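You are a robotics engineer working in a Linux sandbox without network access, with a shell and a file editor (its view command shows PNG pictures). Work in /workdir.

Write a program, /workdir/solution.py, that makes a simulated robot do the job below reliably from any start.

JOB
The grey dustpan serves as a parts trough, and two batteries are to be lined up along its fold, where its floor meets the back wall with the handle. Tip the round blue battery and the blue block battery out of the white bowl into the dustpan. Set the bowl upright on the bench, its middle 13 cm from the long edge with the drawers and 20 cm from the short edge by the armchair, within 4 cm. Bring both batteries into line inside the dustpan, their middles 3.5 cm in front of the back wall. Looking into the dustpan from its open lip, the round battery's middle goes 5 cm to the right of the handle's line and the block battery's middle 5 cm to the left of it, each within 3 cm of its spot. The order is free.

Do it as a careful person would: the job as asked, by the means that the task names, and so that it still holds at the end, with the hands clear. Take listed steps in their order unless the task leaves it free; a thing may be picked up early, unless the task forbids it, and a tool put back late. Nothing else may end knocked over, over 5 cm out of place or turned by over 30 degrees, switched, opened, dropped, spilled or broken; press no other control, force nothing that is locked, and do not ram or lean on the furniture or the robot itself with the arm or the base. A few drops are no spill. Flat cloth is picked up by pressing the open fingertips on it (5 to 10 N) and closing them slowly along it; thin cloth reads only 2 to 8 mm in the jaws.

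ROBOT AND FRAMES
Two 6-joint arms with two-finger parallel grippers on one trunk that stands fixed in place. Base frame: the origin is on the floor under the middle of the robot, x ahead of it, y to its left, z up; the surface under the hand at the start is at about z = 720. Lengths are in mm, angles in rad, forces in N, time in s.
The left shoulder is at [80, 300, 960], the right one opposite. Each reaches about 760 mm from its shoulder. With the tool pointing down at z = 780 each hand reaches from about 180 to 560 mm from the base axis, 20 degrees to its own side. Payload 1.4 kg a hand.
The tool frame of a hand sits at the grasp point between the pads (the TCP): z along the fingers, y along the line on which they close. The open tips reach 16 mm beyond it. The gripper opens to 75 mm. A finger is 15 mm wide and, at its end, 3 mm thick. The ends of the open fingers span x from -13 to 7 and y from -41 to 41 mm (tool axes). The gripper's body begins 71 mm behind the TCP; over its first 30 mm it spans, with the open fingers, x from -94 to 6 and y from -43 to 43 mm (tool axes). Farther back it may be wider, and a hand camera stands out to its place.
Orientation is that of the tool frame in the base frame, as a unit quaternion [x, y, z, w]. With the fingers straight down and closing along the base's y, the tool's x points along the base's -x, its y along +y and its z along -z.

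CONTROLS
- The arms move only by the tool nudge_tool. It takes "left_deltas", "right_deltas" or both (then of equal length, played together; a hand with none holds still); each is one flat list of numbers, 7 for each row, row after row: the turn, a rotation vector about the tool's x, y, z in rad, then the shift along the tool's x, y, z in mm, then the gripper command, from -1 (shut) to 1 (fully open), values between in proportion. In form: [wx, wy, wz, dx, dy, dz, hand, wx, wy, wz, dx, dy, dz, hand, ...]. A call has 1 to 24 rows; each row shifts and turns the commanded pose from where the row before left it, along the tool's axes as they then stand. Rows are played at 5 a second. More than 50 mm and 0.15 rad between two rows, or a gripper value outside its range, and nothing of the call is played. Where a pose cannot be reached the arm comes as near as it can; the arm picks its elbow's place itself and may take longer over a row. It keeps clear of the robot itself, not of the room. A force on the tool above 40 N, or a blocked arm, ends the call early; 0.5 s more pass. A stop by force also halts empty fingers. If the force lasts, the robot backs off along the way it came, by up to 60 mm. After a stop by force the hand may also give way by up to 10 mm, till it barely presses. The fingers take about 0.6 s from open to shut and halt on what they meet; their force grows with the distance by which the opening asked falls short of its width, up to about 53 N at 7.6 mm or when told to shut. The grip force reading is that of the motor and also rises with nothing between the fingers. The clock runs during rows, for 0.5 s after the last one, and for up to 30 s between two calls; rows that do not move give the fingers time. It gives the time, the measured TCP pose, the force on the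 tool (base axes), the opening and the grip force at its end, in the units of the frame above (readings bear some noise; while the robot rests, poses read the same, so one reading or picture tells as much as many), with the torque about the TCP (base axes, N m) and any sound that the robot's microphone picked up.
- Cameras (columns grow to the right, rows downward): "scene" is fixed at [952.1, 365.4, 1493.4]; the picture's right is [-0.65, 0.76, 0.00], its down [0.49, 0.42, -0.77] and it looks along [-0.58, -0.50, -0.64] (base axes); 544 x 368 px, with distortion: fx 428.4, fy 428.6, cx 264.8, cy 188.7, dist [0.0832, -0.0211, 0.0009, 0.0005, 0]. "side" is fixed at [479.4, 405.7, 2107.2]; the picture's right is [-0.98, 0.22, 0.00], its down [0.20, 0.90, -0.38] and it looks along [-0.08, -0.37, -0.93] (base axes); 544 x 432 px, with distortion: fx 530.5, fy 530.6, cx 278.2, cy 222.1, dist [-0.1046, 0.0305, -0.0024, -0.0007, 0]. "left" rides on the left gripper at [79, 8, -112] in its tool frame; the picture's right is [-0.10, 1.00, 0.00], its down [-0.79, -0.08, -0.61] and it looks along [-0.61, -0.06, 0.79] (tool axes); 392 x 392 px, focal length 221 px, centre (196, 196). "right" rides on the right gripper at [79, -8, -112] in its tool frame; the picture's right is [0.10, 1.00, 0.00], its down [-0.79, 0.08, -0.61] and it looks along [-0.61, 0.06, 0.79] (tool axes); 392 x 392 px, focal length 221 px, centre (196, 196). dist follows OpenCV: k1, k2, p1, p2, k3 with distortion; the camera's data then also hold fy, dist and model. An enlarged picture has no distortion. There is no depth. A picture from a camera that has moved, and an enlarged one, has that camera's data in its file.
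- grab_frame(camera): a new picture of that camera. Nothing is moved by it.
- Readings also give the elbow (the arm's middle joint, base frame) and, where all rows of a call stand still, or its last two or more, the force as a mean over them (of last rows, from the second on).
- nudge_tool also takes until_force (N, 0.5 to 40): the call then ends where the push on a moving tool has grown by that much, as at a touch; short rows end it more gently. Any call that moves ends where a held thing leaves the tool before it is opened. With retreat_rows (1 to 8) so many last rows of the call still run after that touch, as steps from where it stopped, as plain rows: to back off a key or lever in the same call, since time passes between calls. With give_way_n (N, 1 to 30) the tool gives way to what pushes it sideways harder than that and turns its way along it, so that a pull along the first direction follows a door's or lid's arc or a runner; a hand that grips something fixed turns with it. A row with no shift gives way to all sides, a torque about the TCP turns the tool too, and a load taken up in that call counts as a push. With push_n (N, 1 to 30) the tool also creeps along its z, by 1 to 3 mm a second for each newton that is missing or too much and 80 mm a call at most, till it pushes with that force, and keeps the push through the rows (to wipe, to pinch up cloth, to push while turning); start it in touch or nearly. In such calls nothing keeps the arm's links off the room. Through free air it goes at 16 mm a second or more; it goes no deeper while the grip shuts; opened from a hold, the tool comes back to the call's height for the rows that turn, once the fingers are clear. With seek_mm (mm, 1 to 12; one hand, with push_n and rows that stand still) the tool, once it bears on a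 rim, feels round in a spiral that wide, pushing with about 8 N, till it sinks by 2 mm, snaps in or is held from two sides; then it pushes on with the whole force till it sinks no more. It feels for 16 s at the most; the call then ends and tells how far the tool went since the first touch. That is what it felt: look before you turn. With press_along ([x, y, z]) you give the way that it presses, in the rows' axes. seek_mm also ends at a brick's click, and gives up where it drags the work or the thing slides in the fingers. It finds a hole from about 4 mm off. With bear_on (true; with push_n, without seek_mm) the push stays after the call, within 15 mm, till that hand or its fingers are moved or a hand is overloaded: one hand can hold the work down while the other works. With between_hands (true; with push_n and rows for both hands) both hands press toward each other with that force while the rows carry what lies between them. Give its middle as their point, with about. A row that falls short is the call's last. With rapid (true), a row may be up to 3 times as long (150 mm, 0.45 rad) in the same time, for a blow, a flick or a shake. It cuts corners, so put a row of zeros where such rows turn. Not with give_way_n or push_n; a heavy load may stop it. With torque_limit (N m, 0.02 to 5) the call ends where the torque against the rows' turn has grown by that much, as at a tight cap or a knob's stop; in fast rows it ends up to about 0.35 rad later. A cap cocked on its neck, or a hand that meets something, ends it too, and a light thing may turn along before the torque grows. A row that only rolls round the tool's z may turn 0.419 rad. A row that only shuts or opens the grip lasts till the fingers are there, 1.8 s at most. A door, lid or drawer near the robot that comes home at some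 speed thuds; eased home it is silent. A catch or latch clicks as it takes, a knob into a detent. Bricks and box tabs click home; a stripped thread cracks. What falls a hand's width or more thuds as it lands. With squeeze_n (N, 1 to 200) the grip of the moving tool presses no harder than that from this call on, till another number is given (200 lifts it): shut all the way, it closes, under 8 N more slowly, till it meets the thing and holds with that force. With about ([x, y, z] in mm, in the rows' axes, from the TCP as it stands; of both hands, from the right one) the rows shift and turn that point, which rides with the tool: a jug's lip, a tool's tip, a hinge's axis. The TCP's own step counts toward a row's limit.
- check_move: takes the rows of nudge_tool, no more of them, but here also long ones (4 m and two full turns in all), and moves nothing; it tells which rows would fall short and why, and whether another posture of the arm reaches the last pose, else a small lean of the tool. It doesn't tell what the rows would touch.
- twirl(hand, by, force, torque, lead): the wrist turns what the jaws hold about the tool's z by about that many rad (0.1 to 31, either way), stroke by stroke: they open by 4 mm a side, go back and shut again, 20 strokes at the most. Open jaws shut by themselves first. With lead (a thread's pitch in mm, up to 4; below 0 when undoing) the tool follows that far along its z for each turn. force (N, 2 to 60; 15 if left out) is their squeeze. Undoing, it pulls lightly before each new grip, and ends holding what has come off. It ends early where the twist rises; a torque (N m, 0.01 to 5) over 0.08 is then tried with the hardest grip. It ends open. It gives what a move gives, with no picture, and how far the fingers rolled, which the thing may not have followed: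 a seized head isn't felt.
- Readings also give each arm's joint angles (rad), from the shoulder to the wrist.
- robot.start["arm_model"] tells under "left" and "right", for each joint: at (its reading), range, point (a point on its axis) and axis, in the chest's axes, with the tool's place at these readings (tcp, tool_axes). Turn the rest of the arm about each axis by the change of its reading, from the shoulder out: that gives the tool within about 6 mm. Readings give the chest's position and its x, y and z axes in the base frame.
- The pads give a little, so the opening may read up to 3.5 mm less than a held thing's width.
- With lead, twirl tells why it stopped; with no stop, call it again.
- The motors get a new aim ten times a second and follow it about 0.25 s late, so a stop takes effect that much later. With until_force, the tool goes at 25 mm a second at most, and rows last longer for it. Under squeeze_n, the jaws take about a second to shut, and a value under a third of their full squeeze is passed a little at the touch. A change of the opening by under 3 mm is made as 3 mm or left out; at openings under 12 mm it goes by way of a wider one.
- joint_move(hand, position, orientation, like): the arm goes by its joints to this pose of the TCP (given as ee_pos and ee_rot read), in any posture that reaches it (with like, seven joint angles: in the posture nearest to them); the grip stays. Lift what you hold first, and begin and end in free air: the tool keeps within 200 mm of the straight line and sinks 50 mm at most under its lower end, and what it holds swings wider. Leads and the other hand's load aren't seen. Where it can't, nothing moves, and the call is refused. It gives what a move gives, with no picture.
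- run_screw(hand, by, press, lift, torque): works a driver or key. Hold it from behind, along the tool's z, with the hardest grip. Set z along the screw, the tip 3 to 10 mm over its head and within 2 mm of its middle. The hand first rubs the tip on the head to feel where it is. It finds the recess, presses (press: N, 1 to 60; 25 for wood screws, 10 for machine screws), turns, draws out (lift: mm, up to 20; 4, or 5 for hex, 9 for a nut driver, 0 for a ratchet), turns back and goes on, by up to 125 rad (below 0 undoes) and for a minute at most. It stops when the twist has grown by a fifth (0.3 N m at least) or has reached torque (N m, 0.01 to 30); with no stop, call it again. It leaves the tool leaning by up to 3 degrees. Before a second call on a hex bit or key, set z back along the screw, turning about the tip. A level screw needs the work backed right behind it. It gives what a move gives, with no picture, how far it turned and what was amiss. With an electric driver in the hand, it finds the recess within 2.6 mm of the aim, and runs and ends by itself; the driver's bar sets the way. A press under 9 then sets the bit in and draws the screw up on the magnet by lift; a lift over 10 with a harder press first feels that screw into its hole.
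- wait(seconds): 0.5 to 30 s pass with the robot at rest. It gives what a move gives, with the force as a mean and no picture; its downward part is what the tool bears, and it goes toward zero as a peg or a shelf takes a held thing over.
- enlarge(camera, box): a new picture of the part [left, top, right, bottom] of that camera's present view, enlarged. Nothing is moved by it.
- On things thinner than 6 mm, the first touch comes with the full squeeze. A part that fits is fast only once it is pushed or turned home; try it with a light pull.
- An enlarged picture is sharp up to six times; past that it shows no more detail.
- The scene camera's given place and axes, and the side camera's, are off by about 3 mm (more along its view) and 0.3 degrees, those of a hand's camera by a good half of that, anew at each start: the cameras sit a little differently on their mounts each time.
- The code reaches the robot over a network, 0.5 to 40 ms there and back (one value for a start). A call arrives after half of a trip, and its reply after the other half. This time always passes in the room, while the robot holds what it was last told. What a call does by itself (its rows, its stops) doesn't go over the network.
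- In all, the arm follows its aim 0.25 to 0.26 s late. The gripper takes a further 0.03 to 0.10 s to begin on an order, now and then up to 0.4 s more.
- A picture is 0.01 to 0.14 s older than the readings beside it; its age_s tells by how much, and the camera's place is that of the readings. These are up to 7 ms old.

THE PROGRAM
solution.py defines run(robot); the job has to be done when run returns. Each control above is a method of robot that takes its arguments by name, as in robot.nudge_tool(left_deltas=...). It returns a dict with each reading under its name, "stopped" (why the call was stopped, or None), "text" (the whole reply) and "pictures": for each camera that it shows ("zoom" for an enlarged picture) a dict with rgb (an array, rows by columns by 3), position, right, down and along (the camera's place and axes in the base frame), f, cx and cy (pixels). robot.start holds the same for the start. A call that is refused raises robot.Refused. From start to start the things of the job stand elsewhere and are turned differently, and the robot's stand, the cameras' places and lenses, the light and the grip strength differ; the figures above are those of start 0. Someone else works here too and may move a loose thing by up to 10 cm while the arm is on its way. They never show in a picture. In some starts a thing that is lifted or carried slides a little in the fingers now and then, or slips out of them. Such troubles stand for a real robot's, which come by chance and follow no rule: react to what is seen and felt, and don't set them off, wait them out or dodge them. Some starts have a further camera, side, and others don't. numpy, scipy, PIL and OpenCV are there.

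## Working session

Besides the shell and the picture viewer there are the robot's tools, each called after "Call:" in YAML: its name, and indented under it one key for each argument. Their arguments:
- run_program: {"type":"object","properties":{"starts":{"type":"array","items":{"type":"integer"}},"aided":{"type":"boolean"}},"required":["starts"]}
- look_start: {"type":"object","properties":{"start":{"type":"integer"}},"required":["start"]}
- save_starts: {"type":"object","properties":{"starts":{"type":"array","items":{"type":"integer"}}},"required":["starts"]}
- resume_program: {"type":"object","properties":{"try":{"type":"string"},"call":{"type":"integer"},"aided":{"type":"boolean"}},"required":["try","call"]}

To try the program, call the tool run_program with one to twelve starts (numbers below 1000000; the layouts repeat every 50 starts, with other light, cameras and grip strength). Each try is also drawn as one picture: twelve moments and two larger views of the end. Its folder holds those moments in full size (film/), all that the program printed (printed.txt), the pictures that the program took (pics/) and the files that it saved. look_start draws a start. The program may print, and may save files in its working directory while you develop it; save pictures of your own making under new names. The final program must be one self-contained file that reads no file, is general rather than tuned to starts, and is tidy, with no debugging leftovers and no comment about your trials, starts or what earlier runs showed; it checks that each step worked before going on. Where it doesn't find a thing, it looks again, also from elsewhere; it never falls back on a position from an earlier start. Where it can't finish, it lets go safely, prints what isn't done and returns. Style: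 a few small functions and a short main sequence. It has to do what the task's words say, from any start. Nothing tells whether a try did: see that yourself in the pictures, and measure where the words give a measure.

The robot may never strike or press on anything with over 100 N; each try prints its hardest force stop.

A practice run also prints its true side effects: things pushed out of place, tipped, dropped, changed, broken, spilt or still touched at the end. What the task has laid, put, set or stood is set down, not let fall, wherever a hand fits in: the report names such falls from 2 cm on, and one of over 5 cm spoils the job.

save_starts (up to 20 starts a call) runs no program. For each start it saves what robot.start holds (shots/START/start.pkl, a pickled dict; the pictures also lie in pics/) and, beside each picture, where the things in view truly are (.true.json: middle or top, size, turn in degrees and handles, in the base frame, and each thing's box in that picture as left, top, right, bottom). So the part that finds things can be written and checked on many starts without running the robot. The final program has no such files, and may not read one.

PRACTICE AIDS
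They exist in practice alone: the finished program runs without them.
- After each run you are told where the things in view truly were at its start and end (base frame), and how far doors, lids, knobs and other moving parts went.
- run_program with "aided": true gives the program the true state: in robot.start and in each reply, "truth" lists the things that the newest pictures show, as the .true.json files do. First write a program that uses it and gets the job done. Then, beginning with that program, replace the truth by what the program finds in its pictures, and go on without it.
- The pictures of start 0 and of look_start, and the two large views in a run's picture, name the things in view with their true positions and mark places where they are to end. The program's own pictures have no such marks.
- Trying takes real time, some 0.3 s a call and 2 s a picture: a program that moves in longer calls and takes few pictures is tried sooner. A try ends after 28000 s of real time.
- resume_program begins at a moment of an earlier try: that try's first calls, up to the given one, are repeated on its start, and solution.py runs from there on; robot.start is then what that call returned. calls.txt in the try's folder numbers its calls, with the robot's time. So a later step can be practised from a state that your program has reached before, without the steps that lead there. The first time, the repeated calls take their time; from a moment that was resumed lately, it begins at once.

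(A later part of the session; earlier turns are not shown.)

Call:
run_program:
  starts: [116,133,119,121,172,209]

```text
start 116: the program ran to its end; ended at 251 s after 202 calls; force stops 0; side effects: none; picture: runs/032_start116/film.png
truly, at the start (base frame, mm): bowl middle [470.0, 108.0, 751.0], turned -106.0 degrees; dustpan middle [510.0, -208.0, 752.0], turned 90.0 degrees; aa battery middle [489.0, 102.0, 732.0], turned -106.0 degrees; dustpan top [510.0, -170.0, 725.0], turned 90.0 degrees; block battery middle [456.0, 112.0, 749.0], turned -106.0 degrees; speaker panel middle [692.0, -290.0, 732.0], turned -102.0 degrees; middle bench drawer middle [548.0, -245.0, 586.0], slid to 0.0 (shut 0.0, open 330.0); left bench drawer middle [548.0, 218.0, 586.0], slid to 0.0 (shut 0.0, open 330.0); nail brush middle [440.0, -670.0, 737.0], turned -105.0 degrees; sponge middle [550.0, -680.0, 736.0]; speaker cabinet middle [765.0, -108.0, 760.0], turned -122.0 degrees
truly, at the end (base frame, mm): bowl middle [503.0, 330.0, 751.0], turned -78.0 degrees; dustpan middle [512.0, -209.0, 752.0], turned 90.0 degrees; aa battery middle [458.0, -211.0, 731.0], turned -178.0 degrees; dustpan top [512.0, -171.0, 725.0], turned 90.0 degrees; block battery middle [562.0, -214.0, 737.0], turned -90.0 degrees
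truly, parts that move: middle bench drawer slides from 0 (shut) to 330 (open) mm: 0 at the start, 0 to 0 on the way, 0 at the end; left bench drawer slides from 0 (shut) to 330 (open) mm: 0 at the start, 0 to 0 on the way, 0 at the end
Done.

start 133: the program ran to its end; ended at 247 s after 197 calls; force stops 0; side effects: none; picture: runs/032_start133/film.png
truly, at the start (base frame, mm): bowl middle [448.0, 132.0, 751.0], turned -14.0 degrees; dustpan middle [427.0, -159.0, 752.0], turned -88.0 degrees; aa battery middle [453.0, 151.0, 732.0], turned -14.0 degrees; dustpan top [428.0, -197.0, 725.0], turned -88.0 degrees; block battery middle [444.0, 117.0, 749.0], turned -14.0 degrees; speaker panel middle [642.0, -340.0, 732.0], turned -102.0 degrees; middle bench drawer middle [498.0, -295.0, 586.0], slid to 0.0 (shut 0.0, open 330.0); speaker cabinet middle [715.0, -158.0, 760.0], turned -122.0 degrees; jar lid middle [786.0, -248.0, 786.0], turned -90.0 degrees; jar middle [786.0, -248.0, 754.0], turned -90.0 degrees; towel middle [703.0, -41.0, 730.0], its own corners [[802.0, 46.0, 724.0], [819.0, -102.0, 723.0], [607.0, -127.0, 723.0], [583.0, -28.0, 724.0]], 43% lying open; nail brush middle [390.0, -720.0, 737.0], turned -105.0 degrees
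truly, at the end (base frame, mm): bowl middle [451.0, 285.0, 751.0], turned -15.0 degrees; dustpan middle [427.0, -159.0, 752.0], turned -88.0 degrees; aa battery middle [478.0, -150.0, 730.0], turned 2.0 degrees; dustpan top [428.0, -197.0, 725.0], turned -88.0 degrees; block battery middle [377.0, -152.0, 737.0], turned -88.0 degrees; speaker panel middle [642.0, -340.0, 732.0], turned -102.0 degrees; middle bench drawer middle [498.0, -295.0, 586.0], slid to 0.0 (shut 0.0, open 330.0)
truly, parts that move: middle bench drawer slides from 0 (shut) to 330 (open) mm: 0 at the start, 0 to 0 on the way, 0 at the end; left bench drawer slides from 0 (shut) to 330 (open) mm: 0 at the start, 0 to 0 on the way, 0 at the end
Done.

start 119: the program ran to its end; ended at 314 s after 249 calls; force stops 0; side effects: none; picture: runs/032_start119/film.png
truly, at the start (base frame, mm): bowl middle [452.0, 118.0, 751.0], turned 78.0 degrees; dustpan middle [460.0, -258.0, 752.0], turned 90.0 degrees; aa battery middle [432.0, 122.0, 732.0], turned 78.0 degrees; dustpan top [460.0, -220.0, 725.0], turned 90.0 degrees; block battery middle [467.0, 115.0, 749.0], turned 78.0 degrees; speaker panel middle [642.0, -340.0, 732.0], turned -102.0 degrees; middle bench drawer middle [498.0, -295.0, 586.0], slid to 0.0 (shut 0.0, open 330.0); left bench drawer middle [498.0, 168.0, 586.0], slid to 0.0 (shut 0.0, open 330.0); speaker cabinet middle [715.0, -158.0, 760.0], turned -122.0 degrees; jar lid middle [786.0, -248.0, 786.0], turned -90.0 degrees; jar middle [786.0, -248.0, 754.0], turned -90.0 degrees; towel middle [703.0, -41.0, 730.0], its own corners [[802.0, 46.0, 724.0], [819.0, -102.0, 723.0], [607.0, -127.0, 723.0], [583.0, -28.0, 724.0]], 43% lying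 open; speaker housing middle [778.0, 155.0, 733.0], turned -150.0 degrees; nail brush middle [390.0, -720.0, 737.0], turned -105.0 degrees
truly, at the end (base frame, mm): bowl middle [449.0, 297.0, 751.0], turned 105.0 degrees; dustpan middle [459.0, -258.0, 752.0], turned 90.0 degrees; aa battery middle [407.0, -269.0, 730.0], turned -180.0 degrees; dustpan top [458.0, -220.0, 725.0], turned 90.0 degrees; block battery middle [510.0, -264.0, 732.0], turned 91.0 degrees; speaker panel middle [642.0, -340.0, 732.0], turned -102.0 degrees; middle bench drawer middle [498.0, -295.0, 586.0], slid to 0.0 (shut 0.0, open 330.0)
truly, parts that move: middle bench drawer slides from 0 (shut) to 330 (open) mm: 0 at the start, 0 to 0 on the way, 0 at the end; left bench drawer slides from 0 (shut) to 330 (open) mm: 0 at the start, 0 to 0 on the way, 0 at the end
Done.

start 121: the program ran to its end; ended at 254 s after 194 calls; force stops 0; side effects: none; picture: runs/032_start121/film.png
truly, at the start (base frame, mm): bowl middle [464.0, 110.0, 751.0], turned 0.0 degrees; dustpan middle [460.0, -258.0, 752.0], turned 90.0 degrees; aa battery middle [464.0, 130.0, 732.0], turned 0.0 degrees; dustpan top [460.0, -220.0, 725.0], turned 90.0 degrees; block battery middle [464.0, 95.0, 749.0], turned 0.0 degrees; speaker panel middle [642.0, -340.0, 732.0], turned -102.0 degrees; middle bench drawer middle [498.0, -295.0, 586.0], slid to 0.0 (shut 0.0, open 330.0); left bench drawer middle [498.0, 168.0, 586.0], slid to 0.0 (shut 0.0, open 330.0); speaker cabinet middle [715.0, -158.0, 760.0], turned -122.0 degrees; jar lid middle [786.0, -248.0, 786.0], turned -90.0 degrees; jar middle [786.0, -248.0, 754.0], turned -90.0 degrees; towel middle [703.0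, -41.0, 730.0], its own corners [[802.0, 46.0, 724.0], [819.0, -102.0, 723.0], [607.0, -127.0, 723.0], [583.0, -28.0, 724.0]], 43% lying open; speaker housing middle [778.0, 155.0, 733.0], turned -150.0 degrees; nail brush middle [390.0, -720.0, 737.0], turned -105.0 degrees
truly, at the end (base frame, mm): bowl middle [456.0, 285.0, 751.0], turned 10.0 degrees; dustpan middle [460.0, -258.0, 752.0], turned 90.0 degrees; aa battery middle [414.0, -267.0, 730.0], turned 179.0 degrees; dustpan top [460.0, -220.0, 725.0], turned 90.0 degrees; block battery middle [510.0, -264.0, 737.0], turned 90.0 degrees; speaker panel middle [642.0, -340.0, 732.0], turned -102.0 degrees; middle bench drawer middle [498.0, -295.0, 586.0], slid to 0.0 (shut 0.0, open 330.0)
truly, parts that move: middle bench drawer slides from 0 (shut) to 330 (open) mm: 0 at the start, 0 to 0 on the way, 0 at the end; left bench drawer slides from 0 (shut) to 330 (open) mm: 0 at the start, 0 to 0 on the way, 0 at the end
Done.

start 172: the program ran to its end; ended at 289 s after 229 calls; force stops 0; side effects: none; picture: runs/032_start172/film.png
truly, at the start (base frame, mm): bowl middle [422.0, 42.0, 751.0], turned 84.0 degrees; dustpan middle [460.0, -308.0, 752.0], turned 90.0 degrees; aa battery middle [402.0, 44.0, 732.0], turned 84.0 degrees; dustpan top [460.0, -270.0, 725.0], turned 90.0 degrees; block battery middle [437.0, 40.0, 749.0], turned 84.0 degrees
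truly, at the end (base frame, mm): bowl middle [458.0, 232.0, 751.0], turned 83.0 degrees; dustpan middle [460.0, -309.0, 752.0], turned 90.0 degrees; aa battery middle [409.0, -318.0, 730.0], turned -180.0 degrees; dustpan top [460.0, -271.0, 725.0], turned 90.0 degrees; block battery middle [508.0, -316.0, 732.0], turned 90.0 degrees; speaker panel middle [642.0, -390.0, 732.0], turned -102.0 degrees; middle bench drawer middle [498.0, -345.0, 586.0], slid to 0.0 (shut 0.0, open 330.0)
truly, parts that move: middle bench drawer slides from 0 (shut) to 330 (open) mm: 0 at the start, 0 to 0 on the way, 0 at the end; left bench drawer slides from 0 (shut) to 330 (open) mm: 0 at the start, 0 to 0 on the way, 0 at the end
Done.

start 209: the program ran to its end; ended at 246 s after 187 calls; force stops 0; side effects: none; picture: runs/032_start209/film.png
truly, at the start (base frame, mm): bowl middle [502.0, 66.0, 751.0], turned -168.0 degrees; dustpan middle [475.0, -282.0, 752.0], turned -95.0 degrees; aa battery middle [506.0, 46.0, 732.0], turned -168.0 degrees; dustpan top [472.0, -320.0, 725.0], turned -95.0 degrees; block battery middle [499.0, 81.0, 749.0], turned -168.0 degrees
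truly, at the end (base frame, mm): bowl middle [493.0, 233.0, 751.0], turned -164.0 degrees; dustpan middle [474.0, -282.0, 752.0], turned -95.0 degrees; aa battery middle [528.0, -274.0, 730.0], turned -5.0 degrees; dustpan top [471.0, -320.0, 725.0], turned -95.0 degrees; block battery middle [425.0, -265.0, 732.0], turned 86.0 degrees
truly, parts that move: middle bench drawer slides from 0 (shut) to 330 (open) mm: 0 at the start, 0 to 0 on the way, 0 at the end; left bench drawer slides from 0 (shut) to 330 (open) mm: 0 at the start, 0 to 0 on the way, 0 at the end
Done.
```

Call:
run_program:
  starts: [40,41,42,43,44,45,46,47,48,49]

```text
start 40: the program ran to its end; ended at 43 s after 20 calls; force stops 0; side effects: none; picture: runs/033_start40/film.png
truly, at the start (base frame, mm): bowl middle [270.0, 338.0, 751.0], turned -112.0 degrees; dustpan middle [518.0, 70.0, 752.0], turned 137.0 degrees; aa battery middle [289.0, 330.0, 732.0], turned -112.0 degrees; dustpan top [490.0, 96.0, 725.0], turned 137.0 degrees; block battery middle [256.0, 344.0, 749.0], turned -112.0 degrees; towel middle [526.0, 468.0, 730.0], its own corners [[534.0, 599.0, 724.0], [651.0, 507.0, 723.0], [519.0, 340.0, 723.0], [432.0, 393.0, 724.0]], 43% lying open; nail brush middle [785.0, -233.0, 737.0], turned -60.0 degrees; speaker cabinet middle [617.0, 394.0, 760.0], turned -77.0 degrees
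truly, at the end (base frame, mm): bowl middle [270.0, 338.0, 751.0], turned -112.0 degrees; dustpan middle [518.0, 70.0, 752.0], turned 137.0 degrees; aa battery middle [289.0, 330.0, 732.0], turned -112.0 degrees; dustpan top [490.0, 96.0, 725.0], turned 137.0 degrees; block battery middle [256.0, 344.0, 749.0], turned -112.0 degrees; towel middle [526.0, 468.0, 730.0], its own corners [[534.0, 599.0, 724.0], [651.0, 507.0, 723.0], [519.0, 340.0, 723.0], [432.0, 393.0, 724.0]], 43% lying open; speaker cabinet middle [617.0, 394.0, 760.0], turned -77.0 degrees; left bench drawer middle [233.0, 471.0, 586.0], slid to 0.0 (shut 0.0, open 330.0)
truly, parts that move: left bench drawer slides from 0 (shut) to 330 (open) mm: 0 at the start, 0 to 0 on the way, 0 at the end
survey: the bench corner is nowhere to be seen
survey: the bench corner is nowhere to be seen
survey: the bench corner is nowhere to be seen
Not done: tipping the batteries into the dustpan; lining the batteries up; setting the bowl on its spot

start 41: the program ran to its end; ended at 289 s after 228 calls; force stops 0; side effects: none; picture: runs/033_start41/film.png
truly, at the start (base frame, mm): bowl middle [367.0, 156.0, 751.0], turned 173.0 degrees; dustpan middle [410.0, -208.0, 752.0], turned 90.0 degrees; aa battery middle [364.0, 136.0, 732.0], turned 173.0 degrees; dustpan top [410.0, -170.0, 725.0], turned 90.0 degrees; block battery middle [369.0, 171.0, 749.0], turned 173.0 degrees; speaker panel middle [592.0, -290.0, 732.0], turned -102.0 degrees; middle bench drawer middle [448.0, -245.0, 586.0], slid to 0.0 (shut 0.0, open 330.0); speaker cabinet middle [665.0, -108.0, 760.0], turned -122.0 degrees; jar lid middle [736.0, -198.0, 786.0], turned -90.0 degrees; jar middle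 [736.0, -198.0, 754.0], turned -90.0 degrees; nail brush middle [340.0, -670.0, 737.0], turned -105.0 degrees; sponge middle [450.0, -680.0, 736.0]; towel middle [653.0, 9.0, 730.0], its own corners [[752.0, 96.0, 724.0], [769.0, -52.0, 723.0], [557.0, -77.0, 723.0], [533.0, 22.0, 724.0]], 43% lying open; basin middle [813.0, -392.0, 771.0], turned -90.0 degrees
truly, at the end (base frame, mm): bowl middle [411.0, 334.0, 751.0], turned -168.0 degrees; dustpan middle [410.0, -208.0, 752.0], turned 90.0 degrees; aa battery middle [360.0, -216.0, 730.0], turned 0.0 degrees; dustpan top [410.0, -170.0, 725.0], turned 90.0 degrees; block battery middle [456.0, -220.0, 732.0], turned -87.0 degrees; speaker panel middle [592.0, -290.0, 732.0], turned -102.0 degrees; middle bench drawer middle [448.0, -245.0, 586.0], slid to 0.0 (shut 0.0, open 330.0); left bench drawer middle [448.0, 218.0, 586.0], slid to 0.0 (shut 0.0, open 330.0); nail brush middle [340.0, -670.0, 737.0], turned -105.0 degrees
truly, parts that move: middle bench drawer slides from 0 (shut) to 330 (open) mm: 0 at the start, 0 to 0 on the way, 0 at the end; left bench drawer slides from 0 (shut) to 330 (open) mm: 0 at the start, 0 to 0 on the way, 0 at the end
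Done.

start 42: the program ran to its end; ended at 342 s after 280 calls; force stops 0; side effects: none; picture: runs/033_start42/film.png
truly, at the start (base frame, mm): bowl middle [362.0, 139.0, 751.0], turned 100.0 degrees; dustpan middle [410.0, -208.0, 752.0], turned 90.0 degrees; aa battery middle [342.0, 136.0, 732.0], turned 100.0 degrees; dustpan top [410.0, -170.0, 725.0], turned 90.0 degrees; block battery middle [377.0, 142.0, 749.0], turned 100.0 degrees; speaker panel middle [592.0, -290.0, 732.0], turned -102.0 degrees; middle bench drawer middle [448.0, -245.0, 586.0], slid to 0.0 (shut 0.0, open 330.0); left bench drawer middle [448.0, 218.0, 586.0], slid to 0.0 (shut 0.0, open 330.0); speaker cabinet middle [665.0, -108.0, 760.0], turned -122.0 degrees; jar lid middle [736.0, -198.0, 786.0], turned -90.0 degrees; jar middle [736.0, -198.0, 754.0], turned -90.0 degrees; speaker housing middle [728.0, 205.0, 733.0], turned -150.0 degrees; nail brush middle [340.0, -670.0, 737.0], turned -105.0 degrees; sponge middle [450.0, -680.0, 736.0]; towel middle [653.0, 9.0, 730.0], its own corners [[752.0, 96.0, 724.0], [769.0, -52.0, 723.0], [557.0, -77.0, 723.0], [533.0, 22.0, 724.0]], 43% lying open; work cloth middle [793.0, 270.0, 721.0], its own corners [[687.0, 370.0, 722.0], [539.0, 6.0, 721.0], [919.0, -75.0, 721.0], [1084.0, 494.0, 721.0]], 98% lying open
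truly, at the end (base frame, mm): bowl middle [412.0, 341.0, 751.0], turned 127.0 degrees; dustpan middle [409.0, -208.0, 752.0], turned 90.0 degrees; aa battery middle [355.0, -219.0, 730.0], turned 180.0 degrees; dustpan top [409.0, -170.0, 725.0], turned 90.0 degrees; block battery middle [460.0, -215.0, 732.0], turned -90.0 degrees; speaker panel middle [592.0, -290.0, 732.0], turned -102.0 degrees; middle bench drawer middle [448.0, -245.0, 586.0], slid to 0.0 (shut 0.0, open 330.0); left bench drawer middle [448.0, 218.0, 586.0], slid to 0.0 (shut 0.0, open 330.0); nail brush middle [340.0, -670.0, 737.0], turned -105.0 degrees
truly, parts that move: middle bench drawer slides from 0 (shut) to 330 (open) mm: 0 at the start, 0 to 0 on the way, 0 at the end; left bench drawer slides from 0 (shut) to 330 (open) mm: 0 at the start, 0 to 0 on the way, 0 at the end
Done.

start 43: the program ran to its end; ended at 358 s after 286 calls; force stops 0; side effects: none; picture: runs/033_start43/film.png
truly, at the start (base frame, mm): bowl middle [452.0, 76.0, 751.0], turned 13.0 degrees; dustpan middle [510.0, -258.0, 752.0], turned 90.0 degrees; aa battery middle [448.0, 95.0, 732.0], turned 13.0 degrees; dustpan top [510.0, -220.0, 725.0], turned 90.0 degrees; block battery middle [455.0, 61.0, 749.0], turned 13.0 degrees
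truly, at the end (base frame, mm): bowl middle [494.0, 298.0, 751.0], turned 43.0 degrees; dustpan middle [509.0, -259.0, 752.0], turned 90.0 degrees; aa battery middle [452.0, -268.0, 731.0], turned 0.0 degrees; dustpan top [509.0, -221.0, 725.0], turned 90.0 degrees; block battery middle [557.0, -270.0, 732.0], turned 90.0 degrees
truly, parts that move: middle bench drawer slides from 0 (shut) to 330 (open) mm: 0 at the start, 0 to 0 on the way, 0 at the end; left bench drawer slides from 0 (shut) to 330 (open) mm: 0 at the start, 0 to 0 on the way, 0 at the end
Done.

start 44: the program ran to its end; ended at 252 s after 199 calls; force stops 0; side effects: none; picture: runs/033_start44/film.png
truly, at the start (base frame, mm): bowl middle [447.0, 110.0, 751.0], turned -87.0 degrees; dustpan middle [460.0, -208.0, 752.0], turned 90.0 degrees; aa battery middle [467.0, 111.0, 732.0], turned -87.0 degrees; dustpan top [460.0, -170.0, 725.0], turned 90.0 degrees; block battery middle [432.0, 109.0, 749.0], turned -87.0 degrees; speaker panel middle [642.0, -290.0, 732.0], turned -102.0 degrees; middle bench drawer middle [498.0, -245.0, 586.0], slid to 0.0 (shut 0.0, open 330.0); nail brush middle [390.0, -670.0, 737.0], turned -105.0 degrees; speaker cabinet middle [715.0, -108.0, 760.0], turned -122.0 degrees; jar lid middle [786.0, -198.0, 786.0], turned -90.0 degrees; sponge middle [500.0, -680.0, 736.0]; jar middle [786.0, -198.0, 754.0], turned -90.0 degrees
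truly, at the end (base frame, mm): bowl middle [442.0, 337.0, 751.0], turned -58.0 degrees; dustpan middle [460.0, -208.0, 752.0], turned 90.0 degrees; aa battery middle [409.0, -217.0, 731.0], turned -178.0 degrees; dustpan top [460.0, -170.0, 725.0], turned 90.0 degrees; block battery middle [513.0, -216.0, 732.0], turned -90.0 degrees; speaker panel middle [642.0, -290.0, 732.0], turned -102.0 degrees; left bench drawer middle [498.0, 218.0, 586.0], slid to 0.0 (shut 0.0, open 330.0); middle bench drawer middle [498.0, -245.0, 586.0], slid to 0.0 (shut 0.0, open 330.0); nail brush middle [390.0, -670.0, 737.0], turned -105.0 degrees
truly, parts that move: middle bench drawer slides from 0 (shut) to 330 (open) mm: 0 at the start, 0 to 0 on the way, 0 at the end; left bench drawer slides from 0 (shut) to 330 (open) mm: 0 at the start, 0 to 0 on the way, 0 at the end
Done.

start 45: the program ran to its end; ended at 352 s after 290 calls; force stops 0; side effects: none; picture: runs/033_start45/film.png
truly, at the start (base frame, mm): bowl middle [359.0, 118.0, 751.0], turned 98.0 degrees; dustpan middle [371.0, -252.0, 752.0], turned 95.0 degrees; aa battery middle [339.0, 116.0, 732.0], turned 98.0 degrees; dustpan top [368.0, -214.0, 725.0], turned 95.0 degrees; block battery middle [374.0, 120.0, 749.0], turned 98.0 degrees; speaker panel middle [592.0, -290.0, 732.0], turned -102.0 degrees; middle bench drawer middle [448.0, -245.0, 586.0], slid to 0.0 (shut 0.0, open 330.0); speaker cabinet middle [665.0, -108.0, 760.0], turned -122.0 degrees; jar lid middle [736.0, -198.0, 786.0], turned -90.0 degrees; jar middle [736.0, -198.0, 754.0], turned -90.0 degrees; nail brush middle [340.0, -670.0, 737.0], turned -105.0 degrees; sponge middle [450.0, -680.0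, 736.0]; towel middle [653.0, 9.0, 730.0], its own corners [[752.0, 96.0, 724.0], [769.0, -52.0, 723.0], [557.0, -77.0, 723.0], [533.0, 22.0, 724.0]], 43% lying open; basin middle [813.0, -392.0, 771.0], turned -90.0 degrees
truly, at the end (base frame, mm): bowl middle [404.0, 335.0, 751.0], turned 137.0 degrees; dustpan middle [370.0, -252.0, 752.0], turned 95.0 degrees; aa battery middle [320.0, -263.0, 731.0], turned 6.0 degrees; dustpan top [367.0, -214.0, 725.0], turned 95.0 degrees; block battery middle [423.0, -255.0, 732.0], turned 95.0 degrees; speaker panel middle [592.0, -290.0, 732.0], turned -102.0 degrees; middle bench drawer middle [448.0, -245.0, 586.0], slid to 0.0 (shut 0.0, open 330.0); left bench drawer middle [448.0, 218.0, 586.0], slid to 0.0 (shut 0.0, open 330.0); nail brush middle [340.0, -670.0, 737.0], turned -105.0 degrees
truly, parts that move: middle bench drawer slides from 0 (shut) to 330 (open) mm: 0 at the start, 0 to 0 on the way, 0 at the end; left bench drawer slides from 0 (shut) to 330 (open) mm: 0 at the start, 0 to 0 on the way, 0 at the end
Done.

start 46: the program ran to its end; ended at 247 s after 187 calls; force stops 0; side effects: none; picture: runs/033_start46/film.png
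truly, at the start (base frame, mm): bowl middle [447.0, 87.0, 751.0], turned 169.0 degrees; dustpan middle [460.0, -226.0, 752.0], turned 89.0 degrees; aa battery middle [443.0, 67.0, 732.0], turned 169.0 degrees; dustpan top [461.0, -188.0, 725.0], turned 89.0 degrees; block battery middle [450.0, 102.0, 749.0], turned 169.0 degrees
truly, at the end (base frame, mm): bowl middle [511.0, 283.0, 751.0], turned -177.0 degrees; dustpan middle [460.0, -226.0, 752.0], turned 89.0 degrees; aa battery middle [410.0, -233.0, 730.0], turned 4.0 degrees; dustpan top [461.0, -188.0, 725.0], turned 89.0 degrees; block battery middle [510.0, -235.0, 737.0], turned -91.0 degrees
truly, parts that move: middle bench drawer slides from 0 (shut) to 330 (open) mm: 0 at the start, 0 to 0 on the way, 0 at the end; left bench drawer slides from 0 (shut) to 330 (open) mm: 0 at the start, 0 to 0 on the way, 0 at the end
Done.

start 47: the program ran to its end; ended at 248 s after 194 calls; force stops 0; side effects: none; picture: runs/033_start47/film.png
truly, at the start (base frame, mm): bowl middle [449.0, 65.0, 751.0], turned -105.0 degrees; dustpan middle [460.0, -258.0, 752.0], turned 90.0 degrees; aa battery middle [468.0, 60.0, 732.0], turned -105.0 degrees; dustpan top [460.0, -220.0, 725.0], turned 90.0 degrees; block battery middle [434.0, 69.0, 749.0], turned -105.0 degrees
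truly, at the end (base frame, mm): bowl middle [458.0, 274.0, 751.0], turned -105.0 degrees; dustpan middle [459.0, -258.0, 752.0], turned 90.0 degrees; aa battery middle [405.0, -260.0, 731.0], turned -180.0 degrees; dustpan top [459.0, -220.0, 725.0], turned 90.0 degrees; block battery middle [509.0, -269.0, 732.0], turned -91.0 degrees; speaker panel middle [642.0, -340.0, 732.0], turned -102.0 degrees; middle bench drawer middle [498.0, -295.0, 586.0], slid to 0.0 (shut 0.0, open 330.0)
truly, parts that move: middle bench drawer slides from 0 (shut) to 330 (open) mm: 0 at the start, 0 to 0 on the way, 0 at the end; left bench drawer slides from 0 (shut) to 330 (open) mm: 0 at the start, 0 to 0 on the way, 0 at the end
Done.

start 48: the program ran to its end; ended at 292 s after 240 calls; force stops 0; side effects: none; picture: runs/033_start48/film.png
truly, at the start (base frame, mm): bowl middle [452.0, 118.0, 751.0], turned 19.0 degrees; dustpan middle [510.0, -258.0, 752.0], turned 90.0 degrees; aa battery middle [446.0, 137.0, 732.0], turned 19.0 degrees; dustpan top [510.0, -220.0, 725.0], turned 90.0 degrees; block battery middle [457.0, 104.0, 749.0], turned 19.0 degrees
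truly, at the end (base frame, mm): bowl middle [514.0, 285.0, 751.0], turned 20.0 degrees; dustpan middle [509.0, -258.0, 752.0], turned 90.0 degrees; aa battery middle [457.0, -264.0, 730.0], turned 1.0 degrees; dustpan top [509.0, -220.0, 725.0], turned 90.0 degrees; block battery middle [556.0, -263.0, 732.0], turned 91.0 degrees
truly, parts that move: middle bench drawer slides from 0 (shut) to 330 (open) mm: 0 at the start, 0 to 0 on the way, 0 at the end; left bench drawer slides from 0 (shut) to 330 (open) mm: 0 at the start, 0 to 0 on the way, 0 at the end
Done.

start 49: the program ran to its end; ended at 356 s after 281 calls; force stops 0; side effects: none; picture: runs/033_start49/film.png
truly, at the start (base frame, mm): bowl middle [461.0, 175.0, 751.0], turned -104.0 degrees; dustpan middle [460.0, -208.0, 752.0], turned 90.0 degrees; aa battery middle [480.0, 170.0, 732.0], turned -104.0 degrees; dustpan top [460.0, -170.0, 725.0], turned 90.0 degrees; block battery middle [446.0, 179.0, 749.0], turned -104.0 degrees; speaker panel middle [642.0, -290.0, 732.0], turned -102.0 degrees; middle bench drawer middle [498.0, -245.0, 586.0], slid to 0.0 (shut 0.0, open 330.0); speaker cabinet middle [715.0, -108.0, 760.0], turned -122.0 degrees; nail brush middle [390.0, -670.0, 737.0], turned -105.0 degrees; jar lid middle [786.0, -198.0, 786.0], turned -90.0 degrees; sponge middle [500.0, -680.0, 736.0]; jar middle [786.0, -198.0, 754.0], turned -90.0 degrees
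truly, at the end (base frame, mm): bowl middle [454.0, 326.0, 751.0], turned -84.0 degrees; dustpan middle [460.0, -209.0, 752.0], turned 90.0 degrees; aa battery middle [405.0, -216.0, 730.0], turned -177.0 degrees; dustpan top [460.0, -171.0, 725.0], turned 90.0 degrees; block battery middle [506.0, -214.0, 732.0], turned 90.0 degrees; speaker panel middle [642.0, -290.0, 732.0], turned -102.0 degrees; middle bench drawer middle [498.0, -245.0, 586.0], slid to 0.0 (shut 0.0, open 330.0); left bench drawer middle [498.0, 218.0, 586.0], slid to 0.0 (shut 0.0, open 330.0); nail brush middle [390.0, -670.0, 737.0], turned -105.0 degrees
truly, parts that move: middle bench drawer slides from 0 (shut) to 330 (open) mm: 0 at the start, 0 to 0 on the way, 0 at the end; left bench drawer slides from 0 (shut) to 330 (open) mm: 0 at the start, 0 to 0 on the way, 0 at the end
tip_batteries: the right arm does not reach
Done.
```

Call:
save_starts:
  starts: [40,90,140,190,46]

```text
shots/40: start.pkl, pics/000_scene.true.json, pics/000_right.true.json, pics/000_left.true.json, pics/000_side.true.json
shots/90: start.pkl, pics/000_scene.true.json, pics/000_right.true.json, pics/000_left.true.json, pics/000_side.true.json
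shots/140: start.pkl, pics/000_scene.true.json, pics/000_right.true.json, pics/000_left.true.json, pics/000_side.true.json
shots/190: start.pkl, pics/000_scene.true.json, pics/000_right.true.json, pics/000_left.true.json, pics/000_side.true.json
shots/46: start.pkl, pics/000_scene.true.json, pics/000_right.true.json, pics/000_left.true.json, pics/000_side.true.json
```

View /workdir/runs/033_start40/film.png

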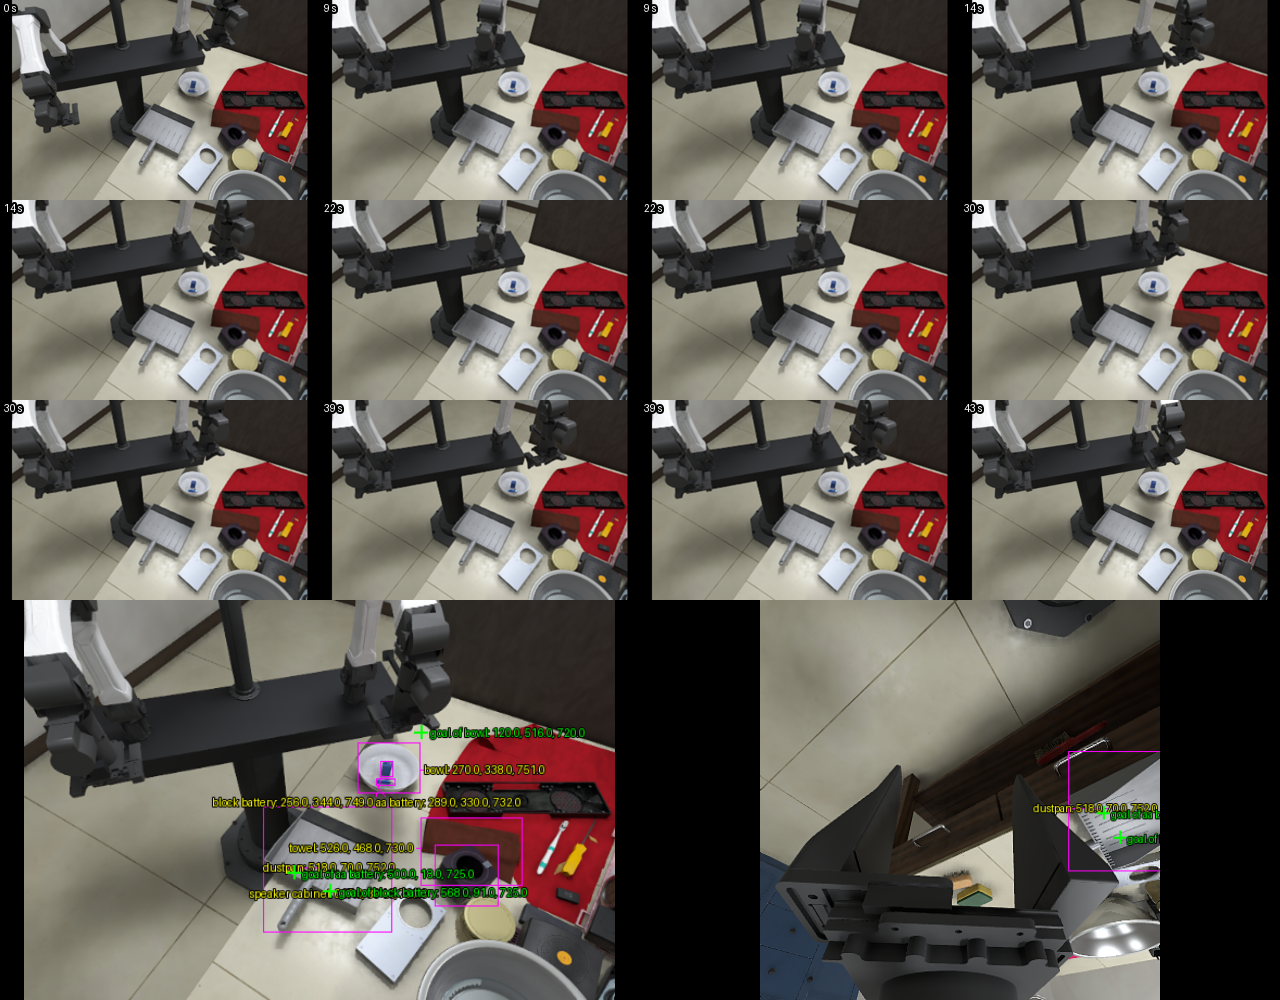

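```bash
cd /workdir/dev; wc -l src/*.py; cat src/10_geometry.py src/20_vision.py
```

```text
   90 src/10_geometry.py
  226 src/20_vision.py
  186 src/30_arms.py
   84 src/40_station.py
  170 src/50_bowl.py
  108 src/60_batteries.py
  185 src/70_lineup.py
   83 src/90_main.py
 1132 total
"""Tip two batteries from a bowl into a dustpan, put the bowl away and line the batteries up.

Lengths are in mm and angles in rad. Poses are 4 x 4 matrices in the base frame; a "place" is
(x, y, yaw) on the bench. The dustpan's frame lies on the bench, at the foot of the back wall on
the handle's line: x runs to the open lip, y to the right of someone who looks in from the lip.
"""
from collections import namedtuple
from contextlib import suppress
from functools import lru_cache
from itertools import permutations, product

import cv2
import numpy as np
from scipy.ndimage import binary_fill_holes
from scipy.spatial.transform import Rotation

BENCH = 720.0
PAN_FLOOR = 3.5
BOWL_SPOT = (130, -200)                                   # from the bench's corner
BATTERY_SPOTS = {"round": (35, 50), "block": (35, -50)}   # in the dustpan's frame
BOWL_PROFILE = [(15, 0), (35, 0), (38, 3), (64, 15), (74, 28), (86, 61)]   # radius, height
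ON_BENCH_DOUBT = (30, 30, 0.1, 0.001, 0.001, 0.1)         # shifts and turns that a fit may make
UP = np.array([0.0, 0.0, 1.0])
DOWN = np.diag([-1.0, 1.0, -1.0, 1.0])                    # fingers down, camera toward the robot


class Trouble(Exception):
    """A step did not work; it may be tried again."""


# ---------------------------------------------------------------- geometry

def shift(x=0.0, y=0.0, z=0.0):
    pose = np.eye(4)
    pose[:3, 3] = x, y, z
    return pose


def turn(axes, *angles):
    pose = np.eye(4)
    pose[:3, :3] = Rotation.from_euler(axes, angles if len(angles) > 1 else angles[0]).as_matrix()
    return pose


def on_bench(place):
    return shift(place[0], place[1], BENCH) @ turn("z", place[2])


def transform(pose, points):
    return np.asarray(points, float) @ pose[:3, :3].T + pose[:3, 3]


def offset(pose, change):
    """The pose shifted by change[:3] and turned on the spot by change[3:], along the base's axes."""
    result = shift(*(pose[:3, 3] + change[:3]))
    result[:3, :3] = Rotation.from_rotvec(change[3:]).as_matrix() @ pose[:3, :3]
    return result


def difference(a, b):
    """The change for which offset(a, change) is b."""
    return np.r_[b[:3, 3] - a[:3, 3], Rotation.from_matrix(b[:3, :3] @ a[:3, :3].T).as_rotvec()]


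def separation(a, b):
    """How much two poses differ, a hundredth of a radian counting as a millimetre."""
    return np.linalg.norm(difference(a, b) * (1, 1, 1, 100, 100, 100))


def between(a, b, mm, rad):
    """Evenly spaced poses after a up to b, no farther apart than given."""
    change = difference(a, b)
    count = int(max(np.linalg.norm(change[:3]) / mm, np.linalg.norm(change[3:]) / rad)) + 1
    return [offset(a, change * (i + 1) / count) for i in range(count)]


def through(stops):
    return stops[:1] + [pose for a, b in zip(stops, stops[1:]) for pose in between(a, b, 25, 0.12)]


def corners(xs, ys, zs):
    return np.array(list(product(xs, ys, zs)), float)


def heading_of(pose):
    return np.arctan2(pose[1, 0], pose[0, 0])


def apart(a, b):
    return np.linalg.norm((a - b)[:2, 3])

# ---------------------------------------------------------------- pictures

class View:
    """A picture with its camera, which is rigidly tied to a mount whose pose is a little uncertain."""

    def __init__(self, picture, mount=None, doubt=(4, 0.005)):
        self.picture = picture
        self.eye = shift(*picture["position"])
        axes = np.c_[picture["right"], picture["down"], picture["along"]]
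        self.eye[:3, :3] = Rotation.from_matrix(axes).as_matrix()
        self.mount = self.eye if mount is None else mount
        self.on_mount = np.linalg.inv(self.mount) @ self.eye
        self.doubt = np.repeat(doubt, 3)
        self.lab = cv2.cvtColor(picture["rgb"].astype(np.float32) / 255, cv2.COLOR_RGB2Lab)
        self.lab[..., 0] = cv2.GaussianBlur(self.lab[..., 0], (0, 0), 0.7)
        self.lab[..., 1:] = cv2.GaussianBlur(self.lab[..., 1:], (0, 0), 1.2)
        dx, dy = (cv2.Sobel(self.lab, cv2.CV_32F, *order, scale=1 / 8) for order in ((1, 0), (0, 1)))
        contrast = (dx * dx + dy * dy).sum(2, keepdims=True)
        grain = np.dstack([(dy * dy - dx * dx).sum(2), (-2 * dx * dy).sum(2)]) / (contrast + 4)
        self.grain = cv2.GaussianBlur(grain, (0, 0), 2.5)   # the direction of edges, as a doubled angle
        red, _, blue = cv2.split(cv2.GaussianBlur(picture["rgb"].astype(np.float32), (0, 0), 0.8))
        self.brightness = blue + red + 12
        self.blueness = (blue - red) / self.brightness
        self.free = np.pad(np.ones(np.array(self.lab.shape[:2]) - 6, np.uint8), 3)

    def set_mount(self, mount):
        self.mount, self.eye = mount, mount @ self.on_mount

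    def project(self, points, mount=None):
        eye = self.eye if mount is None else mount @ self.on_mount
        local = (np.asarray(points) - eye[:3, 3]) @ eye[:3, :3]
        depth = np.maximum(local[..., 2], 5)
        x, y = local[..., 0] / depth, local[..., 1] / depth
        if "dist" in self.picture:
            k1, k2, p1, p2, k3 = self.picture["dist"]
            r2 = np.minimum(x * x + y * y, 1.2)
            radial = 1 + r2 * (k1 + r2 * (k2 + r2 * k3))
            x, y = (x * radial + 2 * p1 * x * y + p2 * (r2 + 2 * x * x),
                    y * radial + 2 * p2 * x * y + p1 * (r2 + 2 * y * y))
        f = self.picture["f"]
        return np.stack([f * x + self.picture["cx"], self.picture.get("fy", f) * y + self.picture["cy"]], -1) - 0.5

    def hide(self, points):
        """Leave out the part of the picture that the convex body with these corners covers."""
        points = points[(points - self.eye[:3, 3]) @ self.eye[:3, 2] > 15]
        if len(points):
            cv2.fillConvexPoly(self.free, cv2.convexHull(self.project(points).round().astype(np.int32)), 0)

    def shows(self, pixels):
        height, width = self.free.shape
        return self.free[np.clip(pixels[..., 1], 0, height - 1).astype(int),
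                         np.clip(pixels[..., 0], 0, width - 1).astype(int)] > 0


def sample(image, pixels):
    return cv2.remap(image, pixels.astype(np.float32), None, cv2.INTER_LINEAR, borderMode=cv2.BORDER_REPLICATE)


# ---------------------------------------------------------------- dustpan, bowl and bench

# edges: rows of a point and a direction; spots: rows of a point and its expected tone;
# tone: weights of L, a and b; area: the values of x, y and yaw to search;
# focus: the point to aim a hand's camera at, and from how far.
Shape = namedtuple("Shape", "name edges spots tone area focus")


def line(a, b, spacing=8):
    """Edge points from a to b."""
    a, b = np.array(a, float), np.array(b, float)
    count = int(np.ceil(np.linalg.norm(b - a) / spacing))
    steps = (np.arange(count)[:, None] + 0.5) / count
    return np.c_[a + steps * (b - a), np.tile((b - a) / np.linalg.norm(b - a), (count, 1))]


def ring(radius, z, count):
    """Edge points on a level circle."""
    angles = np.arange(count) * 2 * np.pi / count
    cos, sin, zero = np.cos(angles), np.sin(angles), np.zeros(count)
    return np.c_[radius * cos, radius * sin, zero + z, -sin, cos, zero]


def toned(*groups):
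    return np.vstack([np.c_[points[:, :3], np.full(len(points), tone)] for tone, points in groups])


def mirrored(*segments):
    """Edge points on the segments and on their mirror images across y = 0."""
    return np.vstack([line(*np.multiply(ends, (1, sign, 1))) for ends in segments for sign in (1, -1)])


PAN_WALLS = mirrored(((-2, 14, 47.5), (-2, 121.5, 47.5)), ((-2, 121.5, 47.5), (50, 121.5, 47.5)),
                     ((50, 121.5, 47.5), (203, 121.5, 4)))
PAN = Shape(
    "dustpan",
    np.vstack([PAN_WALLS, mirrored(((214, 0, 1), (214, 120, 1)), ((168, 0, 5.5), (168, 110, 5.5)),
                                   ((-12, 11.5, 46), (-116, 11.5, 53)))]),
    toned((0.0, corners((180, 203), range(-105, 106, 35), [3])),
          (0.55, corners((60, 120, 153), range(-90, 91, 45), [3])),
          (0.5, corners(range(-115, -10, 25), [0], [55])),
          (1.0, corners((228, 245), range(-105, 106, 35), [0])),
          (0.9, corners((-40, -95), (-85, -35, 35, 85), [45])),
          (0.9, corners((150, 195), (-140, 140), [12]))),
    (1, 0, 0), (np.arange(250, 680, 12), np.arange(-520, 120, 12), np.arange(-np.pi, np.pi, np.pi / 30)),
    (68, 0, 0, 310))
BOWL = Shape(
    "bowl", ring(85.7, 60.5, 90),
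    toned((1.0, ring(78, 61, 24)), (1.0, ring(62, 61, 12)), (0.0, ring(96, 61, 24)), (0.0, ring(110, 61, 12))),
    (1, 0, -2.5), (np.arange(250, 680, 6), np.arange(-520, 520, 6), [0.0]),
    (0, 0, 61, 310))
BOWL_POINTS = np.vstack([ring(radius, z, 24)[:, :3] for radius, z in BOWL_PROFILE])
BOWL_COVER = 1.1 * BOWL_POINTS
CORNER = Shape(
    "bench corner", np.vstack([line((0, -10, 0), (0, -800, 0), 12), line((10, 0, 0), (400, 0, 0))]),
    toned((1.0, corners((5, 14), range(-750, -10, 30), [0])), (1.0, corners(range(20, 300, 20), (-5, -14), [0])),
          (0.0, corners((-5, -14), range(-750, -10, 30), [0])), (0.0, corners(range(20, 300, 20), (5, 14), [0]))),
    (1, 0, 0), (np.arange(200, 460, 6), np.arange(320, 660, 6), np.arange(-0.2, 0.21, 0.02)),
    (95, -165, 0, 420))


def likeness(view, shape, points):
    """For each set of the shape's spots: how well the picture's tones agree with it, times the share seen."""
    pixels = view.project(points)
    seen = view.shows(pixels)
    count = seen.sum(1, keepdims=True) + 1e-6
    found, wanted = sample(view.lab @ np.float32(shape.tone), pixels), shape.spots[:, 3]
    found = (found - (found * seen).sum(1, keepdims=True) / count) * seen
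    wanted = (wanted - (wanted * seen).sum(1, keepdims=True) / count) * seen
    spread = ((found ** 2).sum(1) + 25 * count[:, 0]) * ((wanted ** 2).sum(1) + 0.5)
    return (found * wanted).sum(1) / np.sqrt(spread) * np.sqrt(seen.mean(1))


def alignment(view, points, directions):
    """For each set of the shape's edge points: how well the picture's edges run along them."""
    pixels = view.project(points)
    along = view.project(points + directions) - pixels
    angle = 2 * np.arctan2(along[..., 1], along[..., 0])
    grain, seen = sample(view.grain, pixels), view.shows(pixels)
    agreement = (grain[..., 0] * np.cos(angle) + grain[..., 1] * np.sin(angle)) * seen
    return agreement.mean(1) / np.sqrt(seen.mean(1) + 0.05)


def search(view, shape, area):
    """The pose in the area at which the view looks most like the shape."""
    xs, ys, yaws = area
    grid, edges, scores = corners(xs, ys, [BENCH]), shape.edges[::3], []
    for turned in (turn("z", yaw) for yaw in yaws):
        scores.append(likeness(view, shape, grid[:, None] + transform(turned, shape.spots[:, :3])) + 2 * alignment(
            view, grid[:, None] + transform(turned, edges[:, :3]), transform(turned, edges[:, 3:])))
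    i, j = np.unravel_index(np.argmax(scores), np.shape(scores))
    return on_bench((*grid[j, :2], yaws[i]))


def nearest_edges(view, points, directions, mount, reach):
    """Pixel, normal and weight of the strongest edge within reach of each projected point."""
    pixels = view.project(points, mount)
    along = view.project(points + directions, mount) - pixels
    along /= np.linalg.norm(along, axis=1, keepdims=True) + 1e-9
    normal = along[:, ::-1] * (-1, 1)
    steps = np.arange(-reach - 1.5, reach + 1.6, 0.5)
    across = pixels[:, None] + steps[:, None] * normal[:, None]
    profile = sum(sample(view.lab, across + s * along[:, None]) for s in (-1.5, 0, 1.5)) * (1 / 3, 2 / 3, 2 / 3)
    contrast = np.linalg.norm(profile[:, 4:] - profile[:, :-4], axis=2) * view.shows(across[:, 2:-2])
    before, here, after, steps = contrast[:, :-2], contrast[:, 1:-1], contrast[:, 2:], steps[3:-3]
    merit = np.sqrt(here) * np.exp(-0.5 * (steps / reach) ** 2) * (here >= before) * (here > after)
    best = np.arange(len(points)), merit.argmax(1)
    fine = 0.25 * np.clip((before - after)[best] / np.minimum((before + after - 2 * here)[best], -1e-6), -1, 1)
    weight = np.minimum(here[best] / 6, 1) * (merit[best] > 0) * view.shows(pixels)
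    return pixels + (steps[best[1]] + fine)[:, None] * normal, normal, weight


Fit = namedtuple("Fit", "pose mount matched likeness spread")   # spread: the doubt left in x and y


def fit(view, shape, start, doubt=ON_BENCH_DOUBT):
    """Move the shape and the view's mount, within their doubts, until its edges meet those in the picture."""
    doubts, state = np.r_[doubt, view.doubt], np.zeros(12)

    def unpack(x):
        return offset(start, (x * doubts)[:6]), offset(view.mount, (x * doubts)[6:])

    def misses(x):
        pose, mount = unpack(x)
        return ((view.project(transform(pose, shape.edges[:, :3]), mount) - pixels) * normals).sum(1)

    for reach in (12, 10, 8, 6, 4, 3, 2, 2):
        pose, mount = unpack(state)
        pixels, normals, weights = nearest_edges(
            view, transform(pose, shape.edges[:, :3]), shape.edges[:, 3:] @ pose[:3, :3].T, mount, reach)
        for _ in range(4):
            miss = misses(state)
            slopes = np.array([(misses(state + 1e-4 * e) - miss) * 1e4 for e in np.eye(12)])
            trusted = slopes * 0.2 * weights / (miss ** 2 + (0.25 * reach) ** 2)
            certainty = trusted @ slopes.T + np.eye(12)
            state -= np.linalg.solve(certainty, trusted @ miss + state)
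    pose, mount = unpack(state)
    seen = view.shows(view.project(transform(pose, shape.edges[:, :3]), mount))
    matched = seen & (np.abs(misses(state)) < 1.5) & (weights > 0.4)
    spots = transform(view.mount @ np.linalg.inv(mount) @ pose, shape.spots[:, :3])
    return Fit(pose, mount, matched.sum() / (seen.sum() + 5), likeness(view, shape, spots[None])[0],
               (np.sqrt(np.diag(np.linalg.inv(certainty))) * doubts)[:2].max())


def guesses(view, shape, last):
    """Poses to fit from: where the shape last was, then around the best match there or anywhere."""
    xs, ys, yaws = shape.area
    if last is not None:
        yield last
        xs, ys = last[:2, 3:] + np.arange(-128, 129, 8)
        yaws = heading_of(last) + np.arange(-0.5, 0.55, 0.1) if len(yaws) > 1 else yaws
    start = search(view, shape, (xs, ys, yaws))
    for x, y in product((0, -18, 18), repeat=2):
        yield shift(x, y) @ start


def find(view, shape, last=None):
    """The best fit of the shape, or None if the view does not show it. At its last pose it takes less proof."""
    best, bar = None, 0.8
    for guess in guesses(view, shape, last):
        found, credit = fit(view, shape, guess), 0.15 if guess is last else 0
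        proof = found.matched + found.likeness / 2 - found.spread / 50 + credit
        if found.matched + credit > 0.75 and proof > bar:
            best, bar = found, proof
            if found.matched > 0.85:
                break
    return best
```

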